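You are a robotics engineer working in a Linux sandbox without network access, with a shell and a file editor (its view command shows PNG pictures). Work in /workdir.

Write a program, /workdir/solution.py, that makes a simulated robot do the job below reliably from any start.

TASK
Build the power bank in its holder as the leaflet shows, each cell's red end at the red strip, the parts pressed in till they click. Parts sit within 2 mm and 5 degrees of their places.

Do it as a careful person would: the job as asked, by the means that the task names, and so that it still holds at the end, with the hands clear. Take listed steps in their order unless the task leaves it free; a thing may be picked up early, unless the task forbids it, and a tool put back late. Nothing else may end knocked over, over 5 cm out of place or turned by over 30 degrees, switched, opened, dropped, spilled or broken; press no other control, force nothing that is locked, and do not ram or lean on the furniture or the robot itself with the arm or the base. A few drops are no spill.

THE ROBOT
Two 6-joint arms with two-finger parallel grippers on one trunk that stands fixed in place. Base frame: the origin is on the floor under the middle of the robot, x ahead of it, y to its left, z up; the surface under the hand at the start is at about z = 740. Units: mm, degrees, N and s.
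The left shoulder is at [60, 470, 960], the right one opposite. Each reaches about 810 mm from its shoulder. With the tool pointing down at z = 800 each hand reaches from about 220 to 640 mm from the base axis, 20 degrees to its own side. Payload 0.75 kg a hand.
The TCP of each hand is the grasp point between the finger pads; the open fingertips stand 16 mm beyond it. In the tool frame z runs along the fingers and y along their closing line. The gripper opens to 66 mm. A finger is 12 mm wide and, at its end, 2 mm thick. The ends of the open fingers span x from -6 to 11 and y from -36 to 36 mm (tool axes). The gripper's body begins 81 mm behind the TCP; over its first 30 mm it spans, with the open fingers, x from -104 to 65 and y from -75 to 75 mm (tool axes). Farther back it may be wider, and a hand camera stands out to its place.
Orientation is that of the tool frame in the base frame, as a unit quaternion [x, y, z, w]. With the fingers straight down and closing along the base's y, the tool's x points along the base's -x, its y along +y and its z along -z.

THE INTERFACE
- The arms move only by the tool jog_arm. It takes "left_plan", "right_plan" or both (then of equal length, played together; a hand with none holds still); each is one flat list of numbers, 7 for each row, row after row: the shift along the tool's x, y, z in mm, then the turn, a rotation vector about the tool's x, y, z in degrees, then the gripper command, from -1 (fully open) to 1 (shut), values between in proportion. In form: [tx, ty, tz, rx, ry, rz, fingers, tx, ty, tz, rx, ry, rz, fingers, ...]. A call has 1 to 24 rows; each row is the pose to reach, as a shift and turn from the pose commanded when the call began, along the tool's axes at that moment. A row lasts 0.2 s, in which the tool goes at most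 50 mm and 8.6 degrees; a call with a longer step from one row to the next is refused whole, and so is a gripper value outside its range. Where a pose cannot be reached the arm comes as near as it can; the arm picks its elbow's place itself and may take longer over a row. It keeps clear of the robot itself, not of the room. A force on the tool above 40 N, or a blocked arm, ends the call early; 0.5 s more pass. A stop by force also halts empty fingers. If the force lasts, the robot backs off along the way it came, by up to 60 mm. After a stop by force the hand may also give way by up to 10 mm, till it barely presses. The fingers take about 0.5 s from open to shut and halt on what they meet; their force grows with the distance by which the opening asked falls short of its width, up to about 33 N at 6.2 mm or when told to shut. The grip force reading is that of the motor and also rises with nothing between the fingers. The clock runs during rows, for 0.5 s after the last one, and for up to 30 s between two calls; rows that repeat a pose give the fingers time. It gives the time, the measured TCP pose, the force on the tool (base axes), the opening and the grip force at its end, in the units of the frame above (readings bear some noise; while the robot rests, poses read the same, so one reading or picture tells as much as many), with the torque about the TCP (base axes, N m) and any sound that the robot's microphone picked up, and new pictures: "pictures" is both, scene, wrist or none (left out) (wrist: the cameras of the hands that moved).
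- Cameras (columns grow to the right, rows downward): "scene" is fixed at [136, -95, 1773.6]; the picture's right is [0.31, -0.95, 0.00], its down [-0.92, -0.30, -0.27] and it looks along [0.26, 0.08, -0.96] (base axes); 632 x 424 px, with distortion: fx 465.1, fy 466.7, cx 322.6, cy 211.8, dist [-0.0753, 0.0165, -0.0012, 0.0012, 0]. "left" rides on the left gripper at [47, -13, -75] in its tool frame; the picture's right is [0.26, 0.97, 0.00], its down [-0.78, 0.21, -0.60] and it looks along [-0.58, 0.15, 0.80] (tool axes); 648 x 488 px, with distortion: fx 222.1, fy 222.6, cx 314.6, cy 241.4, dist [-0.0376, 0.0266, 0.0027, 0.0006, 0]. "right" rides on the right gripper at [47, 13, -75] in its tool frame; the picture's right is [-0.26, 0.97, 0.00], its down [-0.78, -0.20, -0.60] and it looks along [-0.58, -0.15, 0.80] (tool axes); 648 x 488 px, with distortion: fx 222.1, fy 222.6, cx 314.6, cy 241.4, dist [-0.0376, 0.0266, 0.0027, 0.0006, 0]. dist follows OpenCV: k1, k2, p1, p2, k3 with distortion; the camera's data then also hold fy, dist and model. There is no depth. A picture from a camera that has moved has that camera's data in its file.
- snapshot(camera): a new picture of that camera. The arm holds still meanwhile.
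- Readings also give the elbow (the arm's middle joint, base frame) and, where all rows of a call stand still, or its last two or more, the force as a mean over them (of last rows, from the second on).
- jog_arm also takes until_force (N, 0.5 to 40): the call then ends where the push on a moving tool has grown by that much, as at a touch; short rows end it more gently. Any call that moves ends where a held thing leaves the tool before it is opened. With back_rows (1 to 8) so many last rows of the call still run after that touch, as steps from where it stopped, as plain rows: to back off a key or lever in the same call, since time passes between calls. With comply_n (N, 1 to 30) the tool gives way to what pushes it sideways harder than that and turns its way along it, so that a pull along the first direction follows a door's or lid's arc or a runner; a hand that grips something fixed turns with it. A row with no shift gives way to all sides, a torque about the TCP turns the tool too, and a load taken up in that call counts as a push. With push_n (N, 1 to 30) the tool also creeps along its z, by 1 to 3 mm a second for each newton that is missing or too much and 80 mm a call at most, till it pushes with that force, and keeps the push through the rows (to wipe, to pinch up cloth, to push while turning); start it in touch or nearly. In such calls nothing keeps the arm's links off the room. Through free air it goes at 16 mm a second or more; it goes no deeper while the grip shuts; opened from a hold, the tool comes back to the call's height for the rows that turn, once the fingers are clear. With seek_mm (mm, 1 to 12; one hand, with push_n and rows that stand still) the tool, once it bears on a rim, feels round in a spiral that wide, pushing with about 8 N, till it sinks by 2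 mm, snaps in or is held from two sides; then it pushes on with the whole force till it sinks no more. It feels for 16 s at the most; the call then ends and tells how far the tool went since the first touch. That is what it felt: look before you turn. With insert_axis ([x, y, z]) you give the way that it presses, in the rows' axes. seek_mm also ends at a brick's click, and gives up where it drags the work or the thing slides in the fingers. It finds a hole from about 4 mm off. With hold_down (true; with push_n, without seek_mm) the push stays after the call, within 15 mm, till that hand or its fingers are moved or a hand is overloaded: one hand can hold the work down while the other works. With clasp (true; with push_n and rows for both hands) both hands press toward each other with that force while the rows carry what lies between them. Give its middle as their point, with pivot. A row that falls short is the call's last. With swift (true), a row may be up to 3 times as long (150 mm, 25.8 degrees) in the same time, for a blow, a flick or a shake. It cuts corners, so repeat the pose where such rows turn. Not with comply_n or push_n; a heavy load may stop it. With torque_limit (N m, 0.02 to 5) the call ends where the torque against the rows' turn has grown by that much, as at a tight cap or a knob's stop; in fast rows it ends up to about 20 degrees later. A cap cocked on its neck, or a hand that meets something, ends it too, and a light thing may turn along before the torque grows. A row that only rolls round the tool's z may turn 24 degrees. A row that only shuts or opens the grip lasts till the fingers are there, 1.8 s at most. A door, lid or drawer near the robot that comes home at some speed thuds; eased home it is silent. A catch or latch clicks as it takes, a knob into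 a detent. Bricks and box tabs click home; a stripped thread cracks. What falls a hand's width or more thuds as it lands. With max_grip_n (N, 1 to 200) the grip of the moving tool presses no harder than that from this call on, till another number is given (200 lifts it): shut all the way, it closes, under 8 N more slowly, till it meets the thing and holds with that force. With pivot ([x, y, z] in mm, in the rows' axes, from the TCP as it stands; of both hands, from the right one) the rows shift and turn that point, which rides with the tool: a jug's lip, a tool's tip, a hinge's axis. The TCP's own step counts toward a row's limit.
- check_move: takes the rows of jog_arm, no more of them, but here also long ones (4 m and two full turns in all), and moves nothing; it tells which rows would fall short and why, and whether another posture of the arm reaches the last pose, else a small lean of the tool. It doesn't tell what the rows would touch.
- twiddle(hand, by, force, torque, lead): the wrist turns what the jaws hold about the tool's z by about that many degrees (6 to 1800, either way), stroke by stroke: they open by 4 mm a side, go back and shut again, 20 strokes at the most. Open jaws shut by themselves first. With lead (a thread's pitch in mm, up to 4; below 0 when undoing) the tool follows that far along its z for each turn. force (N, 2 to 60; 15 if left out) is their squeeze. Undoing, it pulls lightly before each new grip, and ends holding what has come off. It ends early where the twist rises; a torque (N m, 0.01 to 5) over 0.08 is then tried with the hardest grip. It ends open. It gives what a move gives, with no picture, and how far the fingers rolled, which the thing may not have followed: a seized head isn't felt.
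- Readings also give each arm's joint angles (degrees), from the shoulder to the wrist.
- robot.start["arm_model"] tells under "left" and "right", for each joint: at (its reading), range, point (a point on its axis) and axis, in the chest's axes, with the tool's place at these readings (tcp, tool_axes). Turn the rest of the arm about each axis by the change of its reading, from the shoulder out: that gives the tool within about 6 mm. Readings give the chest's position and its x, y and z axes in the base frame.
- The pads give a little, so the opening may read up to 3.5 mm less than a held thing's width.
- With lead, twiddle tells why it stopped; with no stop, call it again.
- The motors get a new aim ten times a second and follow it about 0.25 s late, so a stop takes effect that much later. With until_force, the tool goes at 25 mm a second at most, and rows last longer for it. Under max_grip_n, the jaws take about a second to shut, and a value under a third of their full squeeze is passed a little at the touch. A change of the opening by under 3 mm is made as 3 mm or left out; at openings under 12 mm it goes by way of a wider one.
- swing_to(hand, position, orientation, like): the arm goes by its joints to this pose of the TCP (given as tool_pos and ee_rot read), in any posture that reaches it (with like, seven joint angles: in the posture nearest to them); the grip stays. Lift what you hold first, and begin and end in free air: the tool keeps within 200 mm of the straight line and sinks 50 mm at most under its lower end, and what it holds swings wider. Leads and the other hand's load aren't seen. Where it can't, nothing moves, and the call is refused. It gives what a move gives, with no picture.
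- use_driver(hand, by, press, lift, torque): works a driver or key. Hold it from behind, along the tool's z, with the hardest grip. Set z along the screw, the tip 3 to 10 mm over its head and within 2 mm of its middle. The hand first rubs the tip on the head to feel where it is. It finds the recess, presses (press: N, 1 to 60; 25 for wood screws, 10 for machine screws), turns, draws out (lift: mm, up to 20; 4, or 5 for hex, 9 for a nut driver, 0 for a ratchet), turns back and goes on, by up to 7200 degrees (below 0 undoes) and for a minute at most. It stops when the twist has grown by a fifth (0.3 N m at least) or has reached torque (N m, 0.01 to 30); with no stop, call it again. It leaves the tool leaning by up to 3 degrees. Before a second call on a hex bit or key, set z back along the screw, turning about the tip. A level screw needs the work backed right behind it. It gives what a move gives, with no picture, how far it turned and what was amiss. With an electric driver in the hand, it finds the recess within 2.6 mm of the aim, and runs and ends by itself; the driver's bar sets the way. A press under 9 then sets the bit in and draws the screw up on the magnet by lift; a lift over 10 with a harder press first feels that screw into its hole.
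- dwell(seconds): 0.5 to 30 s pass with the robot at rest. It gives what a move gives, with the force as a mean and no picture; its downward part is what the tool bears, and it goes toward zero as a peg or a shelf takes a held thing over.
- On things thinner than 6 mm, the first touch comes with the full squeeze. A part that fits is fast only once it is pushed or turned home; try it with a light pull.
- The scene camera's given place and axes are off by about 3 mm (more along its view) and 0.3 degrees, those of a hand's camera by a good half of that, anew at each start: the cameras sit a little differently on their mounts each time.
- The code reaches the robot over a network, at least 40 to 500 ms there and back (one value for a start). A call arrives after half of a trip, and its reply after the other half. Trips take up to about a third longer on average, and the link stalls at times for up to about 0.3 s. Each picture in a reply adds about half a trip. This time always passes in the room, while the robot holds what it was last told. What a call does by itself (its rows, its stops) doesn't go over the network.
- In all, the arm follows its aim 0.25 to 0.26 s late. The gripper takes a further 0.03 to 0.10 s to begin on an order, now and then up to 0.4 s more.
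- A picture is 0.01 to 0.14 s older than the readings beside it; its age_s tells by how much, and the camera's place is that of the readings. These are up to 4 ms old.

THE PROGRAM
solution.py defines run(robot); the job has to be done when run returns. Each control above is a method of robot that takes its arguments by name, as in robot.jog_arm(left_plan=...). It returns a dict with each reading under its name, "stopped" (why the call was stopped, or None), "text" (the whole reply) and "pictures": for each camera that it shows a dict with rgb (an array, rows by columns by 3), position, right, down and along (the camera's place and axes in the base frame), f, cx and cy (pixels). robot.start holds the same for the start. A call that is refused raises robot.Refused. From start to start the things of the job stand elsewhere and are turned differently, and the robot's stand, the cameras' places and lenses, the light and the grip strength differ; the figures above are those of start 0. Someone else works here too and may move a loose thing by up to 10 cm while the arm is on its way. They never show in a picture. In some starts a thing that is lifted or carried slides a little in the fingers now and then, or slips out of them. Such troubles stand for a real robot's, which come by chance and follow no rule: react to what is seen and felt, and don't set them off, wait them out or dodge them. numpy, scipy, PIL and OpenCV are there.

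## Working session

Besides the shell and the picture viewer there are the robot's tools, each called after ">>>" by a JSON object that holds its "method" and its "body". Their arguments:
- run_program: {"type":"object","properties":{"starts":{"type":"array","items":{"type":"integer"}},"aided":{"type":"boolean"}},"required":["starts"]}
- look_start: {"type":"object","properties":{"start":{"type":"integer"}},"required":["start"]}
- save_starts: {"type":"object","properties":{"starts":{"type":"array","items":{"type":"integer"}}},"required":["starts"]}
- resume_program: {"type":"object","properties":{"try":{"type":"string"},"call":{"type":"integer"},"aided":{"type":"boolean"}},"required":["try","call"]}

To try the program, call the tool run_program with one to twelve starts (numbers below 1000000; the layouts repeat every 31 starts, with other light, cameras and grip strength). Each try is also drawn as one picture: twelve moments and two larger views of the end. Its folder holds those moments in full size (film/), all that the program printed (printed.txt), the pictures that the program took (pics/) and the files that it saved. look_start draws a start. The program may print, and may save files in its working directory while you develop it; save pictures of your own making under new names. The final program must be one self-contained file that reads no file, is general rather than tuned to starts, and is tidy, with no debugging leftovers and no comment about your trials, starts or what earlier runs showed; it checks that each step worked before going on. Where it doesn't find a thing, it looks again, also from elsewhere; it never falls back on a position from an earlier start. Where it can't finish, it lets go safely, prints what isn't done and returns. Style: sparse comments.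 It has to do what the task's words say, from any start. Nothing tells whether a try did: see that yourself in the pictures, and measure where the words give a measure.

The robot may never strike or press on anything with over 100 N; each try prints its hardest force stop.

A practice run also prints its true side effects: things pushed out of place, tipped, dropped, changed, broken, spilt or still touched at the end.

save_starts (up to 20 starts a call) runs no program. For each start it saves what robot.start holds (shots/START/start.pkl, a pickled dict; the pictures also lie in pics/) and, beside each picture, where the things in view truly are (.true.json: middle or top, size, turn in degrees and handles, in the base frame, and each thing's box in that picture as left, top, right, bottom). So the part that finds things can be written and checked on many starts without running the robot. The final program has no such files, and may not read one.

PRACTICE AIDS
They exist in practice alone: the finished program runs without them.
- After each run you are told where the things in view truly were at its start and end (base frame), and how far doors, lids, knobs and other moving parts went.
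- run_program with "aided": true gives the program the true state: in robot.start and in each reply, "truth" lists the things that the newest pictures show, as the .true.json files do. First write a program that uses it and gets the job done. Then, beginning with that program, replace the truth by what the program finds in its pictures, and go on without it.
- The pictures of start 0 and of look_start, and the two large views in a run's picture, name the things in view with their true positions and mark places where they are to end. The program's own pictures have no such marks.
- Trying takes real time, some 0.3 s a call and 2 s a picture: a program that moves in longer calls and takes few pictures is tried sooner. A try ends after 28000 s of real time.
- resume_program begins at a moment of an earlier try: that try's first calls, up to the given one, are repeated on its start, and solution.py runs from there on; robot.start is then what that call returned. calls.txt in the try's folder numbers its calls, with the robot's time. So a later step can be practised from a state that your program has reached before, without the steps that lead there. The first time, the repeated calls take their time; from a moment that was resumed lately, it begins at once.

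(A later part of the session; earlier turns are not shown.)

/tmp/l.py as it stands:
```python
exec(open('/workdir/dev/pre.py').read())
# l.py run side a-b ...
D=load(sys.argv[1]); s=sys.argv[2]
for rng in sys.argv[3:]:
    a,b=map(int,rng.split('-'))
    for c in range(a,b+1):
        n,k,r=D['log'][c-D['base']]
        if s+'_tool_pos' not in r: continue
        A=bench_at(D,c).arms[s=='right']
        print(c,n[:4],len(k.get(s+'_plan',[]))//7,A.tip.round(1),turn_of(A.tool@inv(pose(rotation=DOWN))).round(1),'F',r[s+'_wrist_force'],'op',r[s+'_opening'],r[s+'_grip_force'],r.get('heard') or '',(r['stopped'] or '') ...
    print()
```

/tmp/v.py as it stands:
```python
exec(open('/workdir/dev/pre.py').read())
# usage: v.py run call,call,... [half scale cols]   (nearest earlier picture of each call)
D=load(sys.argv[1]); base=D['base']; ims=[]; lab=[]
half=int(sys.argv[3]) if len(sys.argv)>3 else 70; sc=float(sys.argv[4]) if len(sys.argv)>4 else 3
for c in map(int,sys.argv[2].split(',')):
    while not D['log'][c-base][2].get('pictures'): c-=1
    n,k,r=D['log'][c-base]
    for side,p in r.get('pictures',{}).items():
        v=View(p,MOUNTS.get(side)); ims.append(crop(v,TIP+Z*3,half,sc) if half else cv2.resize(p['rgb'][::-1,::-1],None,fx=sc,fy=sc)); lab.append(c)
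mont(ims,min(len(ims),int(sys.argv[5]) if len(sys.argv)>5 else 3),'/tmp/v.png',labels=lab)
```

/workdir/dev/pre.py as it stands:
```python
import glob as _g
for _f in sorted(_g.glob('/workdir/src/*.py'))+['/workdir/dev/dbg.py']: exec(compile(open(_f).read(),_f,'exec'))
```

>>> {"method": "resume_program", "body": {"try": "093_start313", "call": 261, "aided": true}}

```text
start 313: the program ran to its end; ended at 710 s after 2 calls; force stops 1, the hardest at 40 N; side effects: pb button is still touched; picture: runs/094_start313/film.png
truly, at the start (base frame, mm): red contact strip middle [628.0, 200.0, 754.0], turned -90.0 degrees; white contact strip middle [582.0, 200.0, 754.0], turned -90.0 degrees; protection board middle [628.0, -230.0, 754.0], turned -85.0 degrees; round cell middle [408.0, 280.0, 755.0], turned 79.0 degrees; round cell middle [321.0, 249.0, 749.0], turned 86.0 degrees; round cell middle [320.0, 136.0, 749.0], turned 176.0 degrees; round cell middle [503.0, 254.0, 755.0], turned -90.0 degrees; round cell middle [444.0, 185.0, 755.0], turned -65.0 degrees; round cell middle [502.0, 89.0, 749.0], turned -67.0 degrees; charger board middle [609.0, -315.0, 759.0], turned -89.0 degrees; charge gauge middle [644.0, -74.0, 745.0], turned -68.0 degrees; power button middle [645.0, -171.0, 744.0], turned 98.0 degrees; torch module middle [421.0, -223.0, 745.0], turned -37.0 degrees; upper shell middle [375.0, -78.0, 767.0], turned -98.0 degrees; parts board middle [510.0, 200.0, 746.0], turned -90.0 degrees; thumb nut middle [450.0, 345.0, 758.0], turned -90.0 degrees
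truly, at the end (base frame, mm): red contact strip middle [628.0, 200.0, 754.0], turned -90.0 degrees; white contact strip middle [582.0, 200.0, 754.0], turned -90.0 degrees; protection board middle [628.0, -230.0, 754.0], turned -85.0 degrees; round cell middle [408.0, 280.0, 755.0], turned 79.0 degrees; round cell middle [321.0, 249.0, 749.0], turned 86.0 degrees; round cell middle [320.0, 136.0, 749.0], turned 176.0 degrees; round cell middle [503.0, 254.0, 755.0], turned -90.0 degrees; round cell middle [444.0, 185.0, 755.0], turned -65.0 degrees; round cell middle [502.0, 89.0, 749.0], turned -67.0 degrees; charger board middle [535.0, -107.0, 763.0], turned -90.0 degrees; charge gauge middle [535.0, -99.0, 769.0], turned 90.0 degrees; power button middle [509.0, -100.0, 769.0], turned -158.0 degrees; torch module middle [561.0, -111.0, 768.0], turned 90.0 degrees; upper shell middle [375.0, -78.0, 767.0], turned -98.0 degrees; lower shell middle [535.0, -35.0, 763.0], turned -90.0 degrees; parts board middle [375.0, -78.0, 756.0], turned -96.0 degrees
9, 0.083, 0.027]
left_wrist_force: [-0.2, 0.1, -0.2]
left_ft_torque: [0.01, -0.01, 0.0]
left_opening: 66.0
left_grip_force: 0.1
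left_joint angles: [-0.1, -10.3, 0.0, 115.1, 0.2, 65.2, -146.5]
left_elbow: [65.0, 470.1, 1266.0]
right_tool_pos: [500.0, -97.3, 779.7]
right_ee_rot: [0.974, 0.193, 0.118, -0.001]
right_wrist_force: [-1.7, -0.1, 1.7]
right_ft_torque: [0.04, 0.12, -0.04]
right_opening: 7.6
right_grip_force: 32.7
right_joint angles: [42.7, 49.9, 0.0, 66.7, -8.8, 52.1, -155.1]
right_elbow: [256.9, -287.9, 1107.9]
right joints allow a turn about the tool's z of: [330.0, -20.0]
chest position: [-0.1, -0.2, 960.1]
chest axes: [[1.0, -0.0001, 0.0001], [0.0001, 1.0, 0.0], [-0.0001, 0.0, 1.0]]
stops so far: 1, the hardest at 40 N
stopped in row 3 (right hand): the force on the tool passed its limit at 40 N (the readings are from after the stop); the commanded pose is now the measured one
None  [0.0, -0.01, -0.01]
right_opening: 7.6
right_grip_force: 32.4
right_joint angles: [42.7, 49.9, 0.0, 66.6, -8.8, 52.2, -155.1]
right_elbow: [256.9, -287.9, 1107.9]
chest position: [-0.0, -0.2, 960.1]
chest axes: [[1.0, 0.0, 0.0], [0.0, 1.0, 0.0], [0.0, 0.0, 1.0]]
stops so far: 1, the hardest at 40 N
[('charger board', [535.0, -107.0, 763.0], 1, -90.0), ('charge gauge', [535.0, -99.0, 769.0], 1, 90.0), ('power button', [509.0, -100.0, 769.0], 3, -158.0)]
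```

```bash
cd /workdir && python /tmp/v.py 093_start313 248,255,262,281,306,337 60 4 3; cp /tmp/v.png /tmp/v1.png; awk '$1>=241 && $1<=256' runs/093_start313/trace.txt | cut -c1-150; python /tmp/l.py 093_start313 right 243-254 | cut -c1-120
```

```text
241  hold d [ 0.1 -0.   0. ] [ 0. -0.  0.] sh 0.54 op 7.5 true [ 373 -108  815] t1 y42 806-823
241  picked
241 PLAN button seat:r/12@0
243  hold d [ 0.1 -0.2  0.1] [ 0.  0. -0.] sh 0.70 op 7.5 true [512 -98 794] t1 y-161 785-802
243  bearing True [0.6 0.1 0.7] sh 0.73 rel [ 1.9  0.9 21.8] [ 0.5  0.5 -0. ] sh 0.67 true [512 -98 794] t1 y-161 785-802
244  bearing True [ 0.2  0.  -0. ] sh 0.75 rel [-1.   0.8  9.3] [ 0.1 -0.1  0. ] sh 0.80 true [509 -98 781] t0 y-160 773-790
248  bearing True [-0.2  0.3  0.1] sh 0.78 rel [0.6 1.  5.6] [-0.1 -0.3  0. ] sh 0.73 true [511 -98 778] t0 y-160 769-786
254  load False 1 [ 0.5  0.2 -0.8] [4.3, 3.6, 6.7] 
255  bearing True [-0.4  0.5 -0. ] sh 0.78 rel [-0.1  0.2 -2.8] [-0.3 -0.3 -0. ] sh 0.76 true [ 510 -100  769] t0 y-160 760-777
255  touch [0.6 0.  0. ] ends [ 0.6 -0.  -0. ] [0.6 0.  0. ] true [ 510 -100  769] t0 y-160 760-777
243 jog_ 8 [ 513.2 -105.2  790.6] [  16.9    3.  -165. ] F [-11.5, -9.7, 1.7] op 7.5 32.6  
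244 jog_ 6 [ 510.2 -105.3  778.1] [  17.7    2.3 -164.7] F [2.6, 2.0, 4.4] op 7.5 32.8  
245 jog_ 5 [ 510.7 -105.   772.9] [  17.7    2.3 -164.6] F [-10.8, -8.9, 2.4] op 7.5 33.1  
246 jog_ 3 [ 510.9 -105.2  772.3] [  17.7    2.3 -164.7] F [-10.5, -9.5, 1.7] op 7.5 32.5  
247 jog_ 3 [ 512.1 -105.5  774.3] [  17.9    2.  -164.8] F [-0.5, -0.2, -4.7] op 7.5 33.5  
249 jog_ 4 [ 510.2 -104.4  772.5] [  17.5    2.6 -164.7] F [2.7, 3.3, 2.5] op 7.5 33.2  
250 jog_ 3 [ 511.  -104.9  772.7] [  17.5    2.5 -164.8] F [-12.4, -10.0, 2.0] op 7.5 32.9  
251 jog_ 3 [ 510.2 -105.8  772.6] [  17.     2.3 -165. ] F [6.5, 7.6, -3.2] op 7.5 33.2  
252 jog_ 6 [ 511.1 -106.7  766.7] [  17.2    1.9 -164.8] F [0.6, 0.3, 3.0] op 7.5 33.3  
253 jog_ 3 [ 511.5 -106.5  766. ] [  17.6    2.  -164.7] F [4.3, 3.6, 6.7] op 7.5 32.9  
254 jog_ 2 [ 511.6 -106.4  766. ] [  17.6    2.  -164.6] F [5.8, 5.1, 5.1] op 7.5 33.2  
```

View /tmp/v1.png

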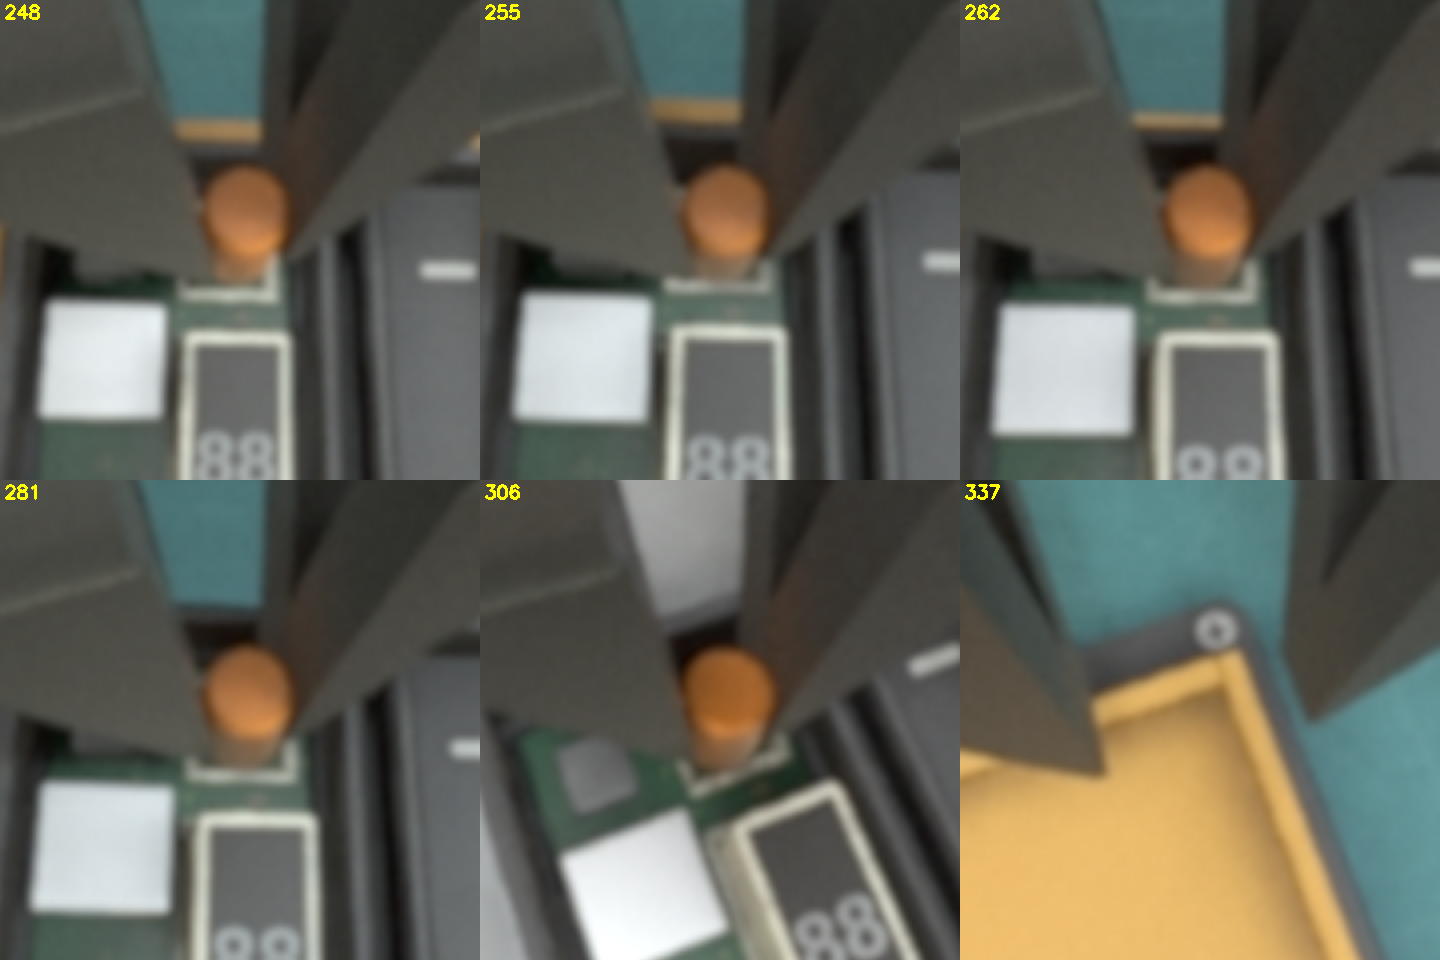

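```bash
cd /workdir && ./mk r5 "sts=[('093_start313',261)],steps=[],loud=2,fails=0,withdraw=0,pre='a=b.arms[1];a.jolted=True;a.steady();p=a.held;let_go(a,4);rise(a,20);a.steady();p.T=b.shell.T@STEPS[3][1];in_place(b,p);press_home(b,p,p.T);in_place(b,p)'"
```

```text
(no output)
```

>>> {"method": "resume_program", "body": {"try": "093_start313", "call": 261, "aided": true}}

```text
start 313: the program ran to its end; ended at 743 s after 21 calls; force stops 2, the hardest at 40 N; side effects: none; picture: runs/095_start313/film.png
truly, at the start (base frame, mm): red contact strip middle [628.0, 200.0, 754.0], turned -90.0 degrees; white contact strip middle [582.0, 200.0, 754.0], turned -90.0 degrees; protection board middle [628.0, -230.0, 754.0], turned -85.0 degrees; round cell middle [408.0, 280.0, 755.0], turned 79.0 degrees; round cell middle [321.0, 249.0, 749.0], turned 86.0 degrees; round cell middle [320.0, 136.0, 749.0], turned 176.0 degrees; round cell middle [503.0, 254.0, 755.0], turned -90.0 degrees; round cell middle [444.0, 185.0, 755.0], turned -65.0 degrees; round cell middle [502.0, 89.0, 749.0], turned -67.0 degrees; charger board middle [609.0, -315.0, 759.0], turned -89.0 degrees; charge gauge middle [644.0, -74.0, 745.0], turned -68.0 degrees; power button middle [645.0, -171.0, 744.0], turned 98.0 degrees; torch module middle [421.0, -223.0, 745.0], turned -37.0 degrees; upper shell middle [375.0, -78.0, 767.0], turned -98.0 degrees; parts board middle [510.0, 200.0, 746.0], turned -90.0 degrees; thumb nut middle [450.0, 345.0, 758.0], turned -90.0 degrees
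truly, at the end (base frame, mm): red contact strip middle [628.0, 200.0, 754.0], turned -90.0 degrees; white contact strip middle [582.0, 200.0, 754.0], turned -90.0 degrees; protection board middle [628.0, -230.0, 754.0], turned -85.0 degrees; round cell middle [408.0, 280.0, 755.0], turned 79.0 degrees; round cell middle [321.0, 249.0, 749.0], turned 86.0 degrees; round cell middle [320.0, 136.0, 749.0], turned 176.0 degrees; round cell middle [503.0, 254.0, 755.0], turned -90.0 degrees; round cell middle [444.0, 185.0, 755.0], turned -65.0 degrees; round cell middle [502.0, 89.0, 749.0], turned -67.0 degrees; charger board middle [535.0, -107.0, 762.0], turned -90.0 degrees; charge gauge middle [535.0, -99.0, 768.0], turned 90.0 degrees; power button middle [510.0, -100.0, 768.0], turned -158.0 degrees; torch module middle [561.0, -111.0, 767.0], turned 90.0 degrees; upper shell middle [375.0, -78.0, 767.0], turned -98.0 degrees; lower shell middle [535.0, -36.0, 762.0], turned -90.0 degrees; parts board middle [375.0, -78.0, 756.0], turned -96.0 degrees
266  look [ 0.06  0.01 -1.  ] 130
266  in place button True 0.91 true [510 -99 768] t0 y-158 760-777
267  bearing True [ 0.8 -1.   0.3] sh 0.68 
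278  load False 5 [-0.9 -1.3  0.1] [-7.7, -7.0, 34.9] stopped in row 3 (right hand): the force on the tool passed its limit at 40 N (the readings are from after the stop); the commanded pose is now the measured one
280  pressed home button False
282  look [-0.09  0.04 -0.99] 131
282  in place button True 0.92 true [ 510 -100  768] t0 y-158 760-777
steps  | clicks 3 calls 282 cpu 2
```

```bash
cd /workdir && cat > solution.py <<'EOF'
def run(robot):
    print(robot.start.get('heard'))
    for _ in range(3):
        r = robot.dwell(seconds=1.5)
        print(r.get('heard'), r['right_wrist_force'], r['right_tool_pos'])
    print([(t['name'], t['centre'], t['tilt'], t['yaw']) for t in robot.snapshot(camera='right').get('truth', []) if t['name'] in ('charger board', 'power button', 'charge gauge')])
EOF
grep -n "^25[0-7] " runs/093_start313/calls.txt; grep -n "holder" src/b_models.py; grep -h "does not click" runs/0[6-9]*/trace.txt | awk '{print $5,$6}' | sort | uniq -c; grep -l "charger does not click\|cell does not click" runs/0[6-9]*/trace.txt
```

```text
250:250 693.1 s jog_arm
251:251 694.4 s jog_arm
252:252 696.3 s jog_arm
253:253 697.6 s jog_arm
254:254 698.7 s jog_arm
255:255 698.9 s snapshot
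256:256 700.6 s jog_arm
257:257 701.9 s jog_arm
17:def holder_shape():
90:SHAPES = {'holder': holder_shape(), 'shell': shell_shape(), 'charger': charger_shape(), 'guard': guard_shape(),
      1 the button
      1 the cell
      1 the charger
      1 the lid
runs/071_start22/trace.txt
runs/086_start241/trace.txt
```

>>> {"method": "resume_program", "body": {"try": "093_start313", "call": 254, "aided": true}}

```text
start 313: the program ran to its end; ended at 706 s after 4 calls; force stops 0; side effects: pb button is still touched; picture: runs/096_start313/film.png
truly, at the start (base frame, mm): red contact strip middle [628.0, 200.0, 754.0], turned -90.0 degrees; white contact strip middle [582.0, 200.0, 754.0], turned -90.0 degrees; protection board middle [628.0, -230.0, 754.0], turned -85.0 degrees; round cell middle [408.0, 280.0, 755.0], turned 79.0 degrees; round cell middle [321.0, 249.0, 749.0], turned 86.0 degrees; round cell middle [320.0, 136.0, 749.0], turned 176.0 degrees; round cell middle [503.0, 254.0, 755.0], turned -90.0 degrees; round cell middle [444.0, 185.0, 755.0], turned -65.0 degrees; round cell middle [502.0, 89.0, 749.0], turned -67.0 degrees; charger board middle [609.0, -315.0, 759.0], turned -89.0 degrees; charge gauge middle [644.0, -74.0, 745.0], turned -68.0 degrees; power button middle [645.0, -171.0, 744.0], turned 98.0 degrees; torch module middle [421.0, -223.0, 745.0], turned -37.0 degrees; upper shell middle [375.0, -78.0, 767.0], turned -98.0 degrees; parts board middle [510.0, 200.0, 746.0], turned -90.0 degrees; thumb nut middle [450.0, 345.0, 758.0], turned -90.0 degrees
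truly, at the end (base frame, mm): red contact strip middle [628.0, 200.0, 754.0], turned -90.0 degrees; white contact strip middle [582.0, 200.0, 754.0], turned -90.0 degrees; protection board middle [628.0, -230.0, 754.0], turned -85.0 degrees; round cell middle [408.0, 280.0, 755.0], turned 79.0 degrees; round cell middle [321.0, 249.0, 749.0], turned 86.0 degrees; round cell middle [320.0, 136.0, 749.0], turned 176.0 degrees; round cell middle [503.0, 254.0, 755.0], turned -90.0 degrees; round cell middle [444.0, 185.0, 755.0], turned -65.0 degrees; round cell middle [502.0, 89.0, 749.0], turned -67.0 degrees; charger board middle [535.0, -107.0, 762.0], turned -90.0 degrees; charge gauge middle [535.0, -99.0, 768.0], turned 90.0 degrees; power button middle [510.0, -100.0, 768.0], turned -160.0 degrees; torch module middle [561.0, -111.0, 767.0], turned 90.0 degrees; upper shell middle [375.0, -78.0, 767.0], turned -98.0 degrees; lower shell middle [535.0, -35.0, 762.0], turned -90.0 degrees; parts board middle [375.0, -78.0, 756.0], turned -96.0 degrees
None
snap [3.3, 2.4, 3.3] [501.6, -97.0, 781.4]
None [3.5, 2.5, 2.5] [501.6, -97.0, 781.5]
None [3.0, 2.3, 2.5] [501.6, -97.0, 781.5]
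[('charger board', [535.0, -107.0, 762.0], 0, -90.0), ('charge gauge', [535.0, -99.0, 768.0], 0, 90.0), ('power button', [510.0, -100.0, 768.0], 0, -160.0)]
```

```bash
cd /workdir && cat > solution.py <<'EOF'
def run(robot):
    r = robot.snapshot(camera='right')
    print(list(r), repr(r['text'][:600]))
    for _ in range(2):
        r = robot.dwell(seconds=1.5)
        print(r.get('heard'), r['t'], r['right_wrist_force'], r['right_tool_pos'])
EOF
sed -n 17,24p src/b_models.py; grep -n "snapshot" src/*.py
```

```text
def holder_shape():
    """The origin is on the table, and the charger's pocket lies toward -y."""
    s = [prism(rounded(49.5, 109.4, 5.6), 0, 4.9, BLACK), box(-43.5, 43.5, -96.1, 96.1, 4.9, 15.5, AMBER)]
    for a in SIDES:
        s.append(box(-40, 40, a * 92.8, a * 96.1, 15.5, 20.8, AMBER))
        for b in SIDES:
            s += [prism(circle(a * 42.8, b * 103.35, 3.2, 12), 4.9, 5, WHITE),
                  box(a * 40, a * 43.5, b * 46, b * 96.1, 15.5, 20.8, AMBER)]
src/f_bench.py:141:            reply = self.link.call('snapshot', camera=arm.side)
```

>>> {"method": "resume_program", "body": {"try": "093_start313", "call": 254}}

```text
start 313: the program ran to its end; ended at 704 s after 3 calls; force stops 0; side effects: pb button is still touched; picture: runs/097_start313/film.png
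truly, at the start (base frame, mm): red contact strip middle [628.0, 200.0, 754.0], turned -90.0 degrees; white contact strip middle [582.0, 200.0, 754.0], turned -90.0 degrees; protection board middle [628.0, -230.0, 754.0], turned -85.0 degrees; round cell middle [408.0, 280.0, 755.0], turned 79.0 degrees; round cell middle [321.0, 249.0, 749.0], turned 86.0 degrees; round cell middle [320.0, 136.0, 749.0], turned 176.0 degrees; round cell middle [503.0, 254.0, 755.0], turned -90.0 degrees; round cell middle [444.0, 185.0, 755.0], turned -65.0 degrees; round cell middle [502.0, 89.0, 749.0], turned -67.0 degrees; charger board middle [609.0, -315.0, 759.0], turned -89.0 degrees; charge gauge middle [644.0, -74.0, 745.0], turned -68.0 degrees; power button middle [645.0, -171.0, 744.0], turned 98.0 degrees; torch module middle [421.0, -223.0, 745.0], turned -37.0 degrees; upper shell middle [375.0, -78.0, 767.0], turned -98.0 degrees; parts board middle [510.0, 200.0, 746.0], turned -90.0 degrees; thumb nut middle [450.0, 345.0, 758.0], turned -90.0 degrees
truly, at the end (base frame, mm): red contact strip middle [628.0, 200.0, 754.0], turned -90.0 degrees; white contact strip middle [582.0, 200.0, 754.0], turned -90.0 degrees; protection board middle [628.0, -230.0, 754.0], turned -85.0 degrees; round cell middle [408.0, 280.0, 755.0], turned 79.0 degrees; round cell middle [321.0, 249.0, 749.0], turned 86.0 degrees; round cell middle [320.0, 136.0, 749.0], turned 176.0 degrees; round cell middle [503.0, 254.0, 755.0], turned -90.0 degrees; round cell middle [444.0, 185.0, 755.0], turned -65.0 degrees; round cell middle [502.0, 89.0, 749.0], turned -67.0 degrees; charger board middle [535.0, -107.0, 762.0], turned -90.0 degrees; charge gauge middle [535.0, -99.0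, 768.0], turned 90.0 degrees; power button middle [510.0, -100.0, 768.0], turned -160.0 degrees; torch module middle [561.0, -111.0, 767.0], turned 90.0 degrees; upper shell middle [375.0, -78.0, 767.0], turned -98.0 degrees; lower shell middle [535.0, -35.0, 762.0], turned -90.0 degrees; parts board middle [375.0, -78.0, 756.0], turned -96.0 degrees
['stopped', 'text', 'taken', 'pictures'] 'taken'
None 701.2 [2.0, 2.4, 3.4] [501.7, -97.1, 781.3]
None 703.5 [2.8, 3.5, 2.5] [501.7, -97.1, 781.4]
```

```bash
cd /workdir && wc -l src/* && cat src/d_arm.py
```

```text
   185 src/a_geom.py
   102 src/b_models.py
   324 src/c_vision.py
   232 src/d_arm.py
   272 src/e_parts.py
   366 src/f_bench.py
   152 src/g_plan.py
   442 src/h_hands.py
    97 src/hh_awkward.py
   139 src/i_lid.py
   176 src/j_job.py
  2487 total


# ---------------------------------------------------------------- the arms

SHOULDER = np.array([60, 470, 960.0])
UPPER, KINK, FORE, HAND = 305.85, 11.227, 300.0, 199.8
MOUNTS = {'left': pose((47.08, -12.48, -75.46), turn((-31.173, -23.963, 72.406))),
          'right': pose((46.97, 12.46, -76.13), turn((-25.712, -33.354, 100.766)))}
LOWEST, HIGHEST = np.array([-120, -60, 28, -110, 10, -168]), np.array([120, 69.3, 160, 110, 118, 168])
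STIFFNESS = np.array([0.75, 4.6, 3.96, 1.36, 0.65, 0.18])  # N m for each degree
PLAY = np.array([0.28, 0.78, 0.5, 0.18, 0.22, 0.35])  # degrees by which friction holds each joint back
ERROR_SIZES = np.r_[1, 1.5, 1.5, 3, 3, 3, 1e-3, 0.15, 0.3, 0.5, 0.7, 1e-3, 1, 1, 1.5, 0.3, 0.3, 0.3]
TIP = np.array([2.75, 0, 16])
OPEN = 66.0


class Setback(Exception):
    """A step did not work and has to be tried anew."""


class GiveUp(Exception):
    """The job cannot go on."""


class Link:
    """The robot's controls, with an ear for parts that click home or pop out again."""

    def __init__(self, robot):
        self.robot, self.start, self.clicks, self.clicked = robot, robot.start, 0, False

    def call(self, control, **arguments):
        try:
            reply = getattr(self.robot, control)(**arguments)
        except self.robot.Refused as refusal:
            raise Setback(refusal) from None
        heard = str(reply.get('heard'))
        clicks = heard.count('snap') + heard.count('click')
        self.clicks, self.clicked = self.clicks + clicks - heard.count('pop'), self.clicked or clicks > 0
        return reply

    def listen(self):
        self.clicked = False


def spin(axis, degrees):
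    c, s = np.cos(np.radians(degrees)), np.sin(np.radians(degrees))
    i, j = (axis + 1) % 3, (axis + 2) % 3
    R = np.zeros(np.shape(degrees) + (3, 3))
    R[..., axis, axis], R[..., i, i], R[..., j, j], R[..., j, i], R[..., i, j] = 1, c, c, s, -s
    return R


def linkage(shoulder, q):
    """A point on each joint's axis, the axes and the tool's pose, for one or many rows of joint angles."""
    q = np.moveaxis(np.asarray(q, float), -1, 0)
    waist = spin(2, q[0])
    elbow = shoulder + UPPER * (waist @ spin(1, q[1] + KINK))[..., 2]
    fore = waist @ spin(1, q[1] + q[2]) @ spin(2, q[3])
    wrist = elbow + FORE * fore[..., 2]
    T = np.zeros(q.shape[1:] + (4, 4))
    T[..., :3, :3] = fore @ spin(1, q[4]) @ spin(2, q[5])
    T[..., :3, 3], T[..., 3, 3] = wrist + HAND * T[..., :3, 2], 1
    points = np.stack(np.broadcast_arrays(shoulder, shoulder, elbow, wrist, wrist, wrist), -2)
    axes = np.stack([waist[..., 2], waist[..., 1], waist[..., 1], fore[..., 2], fore[..., 1], T[..., :3, 2]], -2)
    return points, axes, T


def angles(shoulder, T):
    """The joint angles for one or many poses of the tool; beyond its reach the arm is straight."""
    w = T[..., :3, 3] - HAND * T[..., :3, 2] - shoulder
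    d = norm(w)
    waist, slope = np.degrees(np.arctan2(w[..., 1], w[..., 0])), np.degrees(np.arccos(w[..., 2] / d))
    upper = slope - np.degrees(np.arccos(np.clip((UPPER ** 2 + d * d - FORE ** 2) / (2 * UPPER * d), -1, 1)))
    fore = slope + np.degrees(np.arccos(np.clip((FORE ** 2 + d * d - UPPER ** 2) / (2 * FORE * d), -1, 1)))
    M = np.swapaxes(spin(2, waist) @ spin(1, fore), -1, -2) @ T[..., :3, :3]
    wrist = np.degrees([np.arctan2(M[..., 1, 2], M[..., 0, 2]), np.arccos(np.clip(M[..., 2, 2], -1, 1)),
                        np.arctan2(M[..., 2, 1], -M[..., 2, 0])])
    return np.stack([waist, upper - KINK, fore - upper + KINK, *wrist], -1)


def weight_torques(points, axes, T):
    elbow, wrist = points[..., 2, :], points[..., 3, :]
    masses = ((0.8, (points[..., 0, :] + elbow) / 2, 1), (0.75, (elbow + wrist) / 2, 2), (1.0, T[..., :3, :] @ (15, 0, -120, 1), 5))
    return sum((np.cross(at[..., None, :] - points, -0.0098 * kg * Z) * axes).sum(-1) * (np.arange(6) <= last)
               for kg, at, last in masses)


class Arm:
    """One arm: where it truly is, and how far its aim must lead for its soft, sticky joints to follow."""

    def __init__(self, link, side):
        self.link, self.side = link, side
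        self.sign = 1 if side == 'left' else -1
        self.shoulder = SHOULDER * (1, self.sign, 1)
        self.mount, self.error = MOUNTS[side], np.zeros(len(ERROR_SIZES))
        self.local = np.eye(4)  # what a close look adds to the calibration, good till the arm travels on
        self.play = np.c_[np.zeros(6), PLAY]
        self.play_doubt = np.tile(np.diag([0.3, 0.12]) ** 2, (6, 1, 1))
        self.ways, self.push, self.stops, self.jolted = np.zeros(6), np.zeros(3), 0, False
        self.read(link.start)
        self.aim, self.grip, self.gain = self.q - self.sag(self.q), OPEN, np.ones(3)
        self.held = self.hold = self.width = None

    def read(self, reply):
        self.reply, self.opening = reply, reply[self.side + '_opening']
        q = np.delete(np.array(reply[self.side + '_joint angles'], float), 2) * (-self.sign, 1, 1, -self.sign, 1, -self.sign)
        points, axes, T = linkage(self.shoulder, q)
        R = Rotation.from_quat(reply[self.side + '_ee_rot']).as_matrix()
        J = np.r_[np.radians(np.cross(axes, T[:3, 3] - points).T), 1.5 * axes.T, 1.5 * np.eye(6)]
        miss = np.r_[reply[self.side + '_tool_pos'] - T[:3, 3], 1.5 * turn_of(R @ T[:3, :3].T), np.zeros(6)]
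        self.q = q + np.linalg.lstsq(J, miss, rcond=None)[0]

    def tool_at(self, q, error=None):
        e = self.error if error is None else error
        bent = q + e[:6] + e[6:12] * weight_torques(*linkage(self.shoulder, q))
        return self.local @ linkage(self.shoulder, bent)[2] @ pose(e[12:15])

    def camera_at(self, q, error=None):
        e = self.error if error is None else error
        return self.tool_at(q, e) @ turned(self.mount, e[15:], TIP)

    def joints_for(self, T):
        q = angles(self.shoulder, inv(self.local) @ T @ pose(-self.error[12:15])) - self.error[:6]
        return q - self.error[6:12] * weight_torques(*linkage(self.shoulder, q))

    @property
    def tool(self):
        return self.tool_at(self.q)

    @property
    def tip(self):
        return apply(self.tool, TIP)

    def sag(self, q):
        weight = (0, 0.145, 0, 0, 0.5, 0) * weight_torques(*linkage(self.shoulder, q))
        return self.play[:, 0] + (0, -0.05, 0.5, 0, 0.05, 0) + weight - self.give(q, self.push)

    def give(self, q, force, at=TIP):
        """How far the joints' aims must lead for a point of the tool to push with a force."""
        points, axes, T = linkage(self.shoulder, q)
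        return (np.cross(apply(T, at)[..., None, :] - points, np.asarray(force)[..., None, :] / 1000) * axes).sum(-1) / STIFFNESS

    def leads(self, path):
        """The aims that take the joints along a path, and the way each joint goes last."""
        path = np.vstack([self.q, path])
        ways = np.clip(np.diff(path, axis=0) / 0.02, -1, 1)
        ways = np.vstack([ways[0], ways])
        return path - self.sag(path) + ways * self.play[:, 1], ways[-1]

    def learn(self, before):
        """Takes in how far each joint fell short of its aim in a free move."""
        travel, ways = np.abs(self.q - before), self.ways
        drift = 0.03 + 0.008 * min(travel[:5].sum(), 25)
        miss = self.q - self.aim - self.sag(self.q) + ways * self.play[:, 1]
        noise = 0.09 + np.array([0, 0.03, 0.07, 0, 0.04, 0]) / np.tan(np.radians(np.clip(self.q[2] - KINK, 10, 90))) ** 2
        for j in range(6):
            P = self.play_doubt[j] = self.play_doubt[j] + np.diag([drift, drift / 10]) ** 2
            h = np.array([1, -ways[j]])
            if abs(ways[j]) == 1 and travel[j] > 0.1:
                gain = P @ h / (h @ P @ h + noise[j] ** 2)
                self.play[j] += gain * np.clip(miss[j], -1, 1)
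                self.play_doubt[j] = P - np.outer(gain, h @ P)
        self.play[:, 1] = np.clip(self.play[:, 1], 0.03, 1.3)

    def line(self, T, step=10, start=None):
        """Joint angles along the straight way of the tool to a pose, slower toward the end."""
        start = self.tool if start is None else start
        far, angle = gap(start, T)
        u = np.linspace(0, 1, int(max(far / step, angle / 5)) + 3)[1:]
        return self.joints_for(np.array([blend(start, T, v) for v in 1 - (1 - u) ** 1.5]))

    def steady(self):
        """Sets the aim outright to where the arm stands, since a stop may have changed it unnoticed."""
        aim = self.q - self.sag(self.q)
        T = linkage(self.shoulder, aim)[2]
        like = np.insert(aim * (-self.sign, 1, 1, -self.sign, 1, -self.sign), 2, 0)
        with contextlib.suppress(Setback):
            self.read(self.link.call('swing_to', hand=self.side, position=T[:3, 3].tolist(), like=like.tolist(),
                                     orientation=Rotation.from_matrix(T[:3, :3]).as_quat().tolist()))
            self.jolted = bool(self.reply['stopped'])
            self.aim = self.q if self.jolted else aim


def hand(T, opening, fitted=False):
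    """The two fingers and the gripper's body."""
    return [Body(shape, T @ pose(Y * side * np.clip(opening, 0, OPEN) / 2), fitted) for shape, side in zip(FINGERS, SIDES)] + \
           [Body(PALM, T, False)]


def send(aims, pictures='none'):
    """Plays rows of joint aims for one arm or both, cut up so that the robot accepts them."""
    arms = list(aims)
    rows = np.stack([np.vstack([arm.aim, aims[arm]]) for arm in arms], 1)
    if np.abs(np.diff(rows, axis=0)).max() > 180:
        raise Setback('a joint would pass its end')
    rows[1:] += np.maximum(KINK + 15.5 - rows[1:, :, 2:3], 0) * (0, -0.5, 1, 0, -0.5, 0)  # a straighter elbow is refused
    poses = [linkage(arm.shoulder, rows[:, k])[2] for k, arm in enumerate(arms)]
    steps = np.max([[max(np.divide(gap(A, B), (44, 7.8))) for A, B in zip(P, P[1:])] for P in poses], 0)
    steps = np.maximum(steps, np.abs(np.diff(rows, axis=0)).max((1, 2)) / 12)
    rows = np.vstack([np.linspace(a, b, int(n) + 2)[1:] for a, b, n in zip(rows, rows[1:], steps)])
    for start in range(0, len(rows), 24):
        now, plans = rows[start:start + 24], {}
        for k, arm in enumerate(arms):
            relative = inv(linkage(arm.shoulder, arm.aim)[2]) @ linkage(arm.shoulder, now[:, k])[2]
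            fingers = np.full(len(now), 1 - 2 * np.clip(arm.grip / OPEN, 0, 1))
            plans[arm.side + '_plan'] = np.c_[relative[:, :3, 3], turn_of(relative), fingers].ravel().tolist()
        reply = arms[0].link.call('jog_arm', **plans, pictures=pictures if start + 24 >= len(rows) else 'none')
        cut = reply['stopped'] or next((key for key in reply if 'out of reach' in key), None)
        for k, arm in enumerate(arms):
            arm.read(reply)
            arm.aim, arm.stops, arm.jolted = (arm.q, arm.stops + 1, True) if cut else (now[-1, k], 0, arm.jolted)
        if cut:
            raise Setback(cut)
    return reply


def move(paths, pictures='none', free=True, wait=1):
    """Takes arms along their joint paths."""
    before, aims = {arm: arm.q for arm in paths}, {}
    rows = max(len(np.reshape(path, (-1, 6))) for path in paths.values()) + 1 + wait
    for arm, path in paths.items():
        if free and arm.jolted:
            arm.steady()
        lead, arm.ways = arm.leads(np.reshape(path, (-1, 6)))
        aims[arm] = np.vstack([lead] + [lead[-1]] * (rows - len(lead)))
    reply = send(aims, pictures)
    for arm in paths if free else []:
        if gap(arm.tool, arm.tool_at(np.reshape(paths[arm], (-1, 6))[-1]))[0] > 35:
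            arm.steady()
            raise Setback('an arm is off its way')
        arm.learn(before[arm])
    return reply
```

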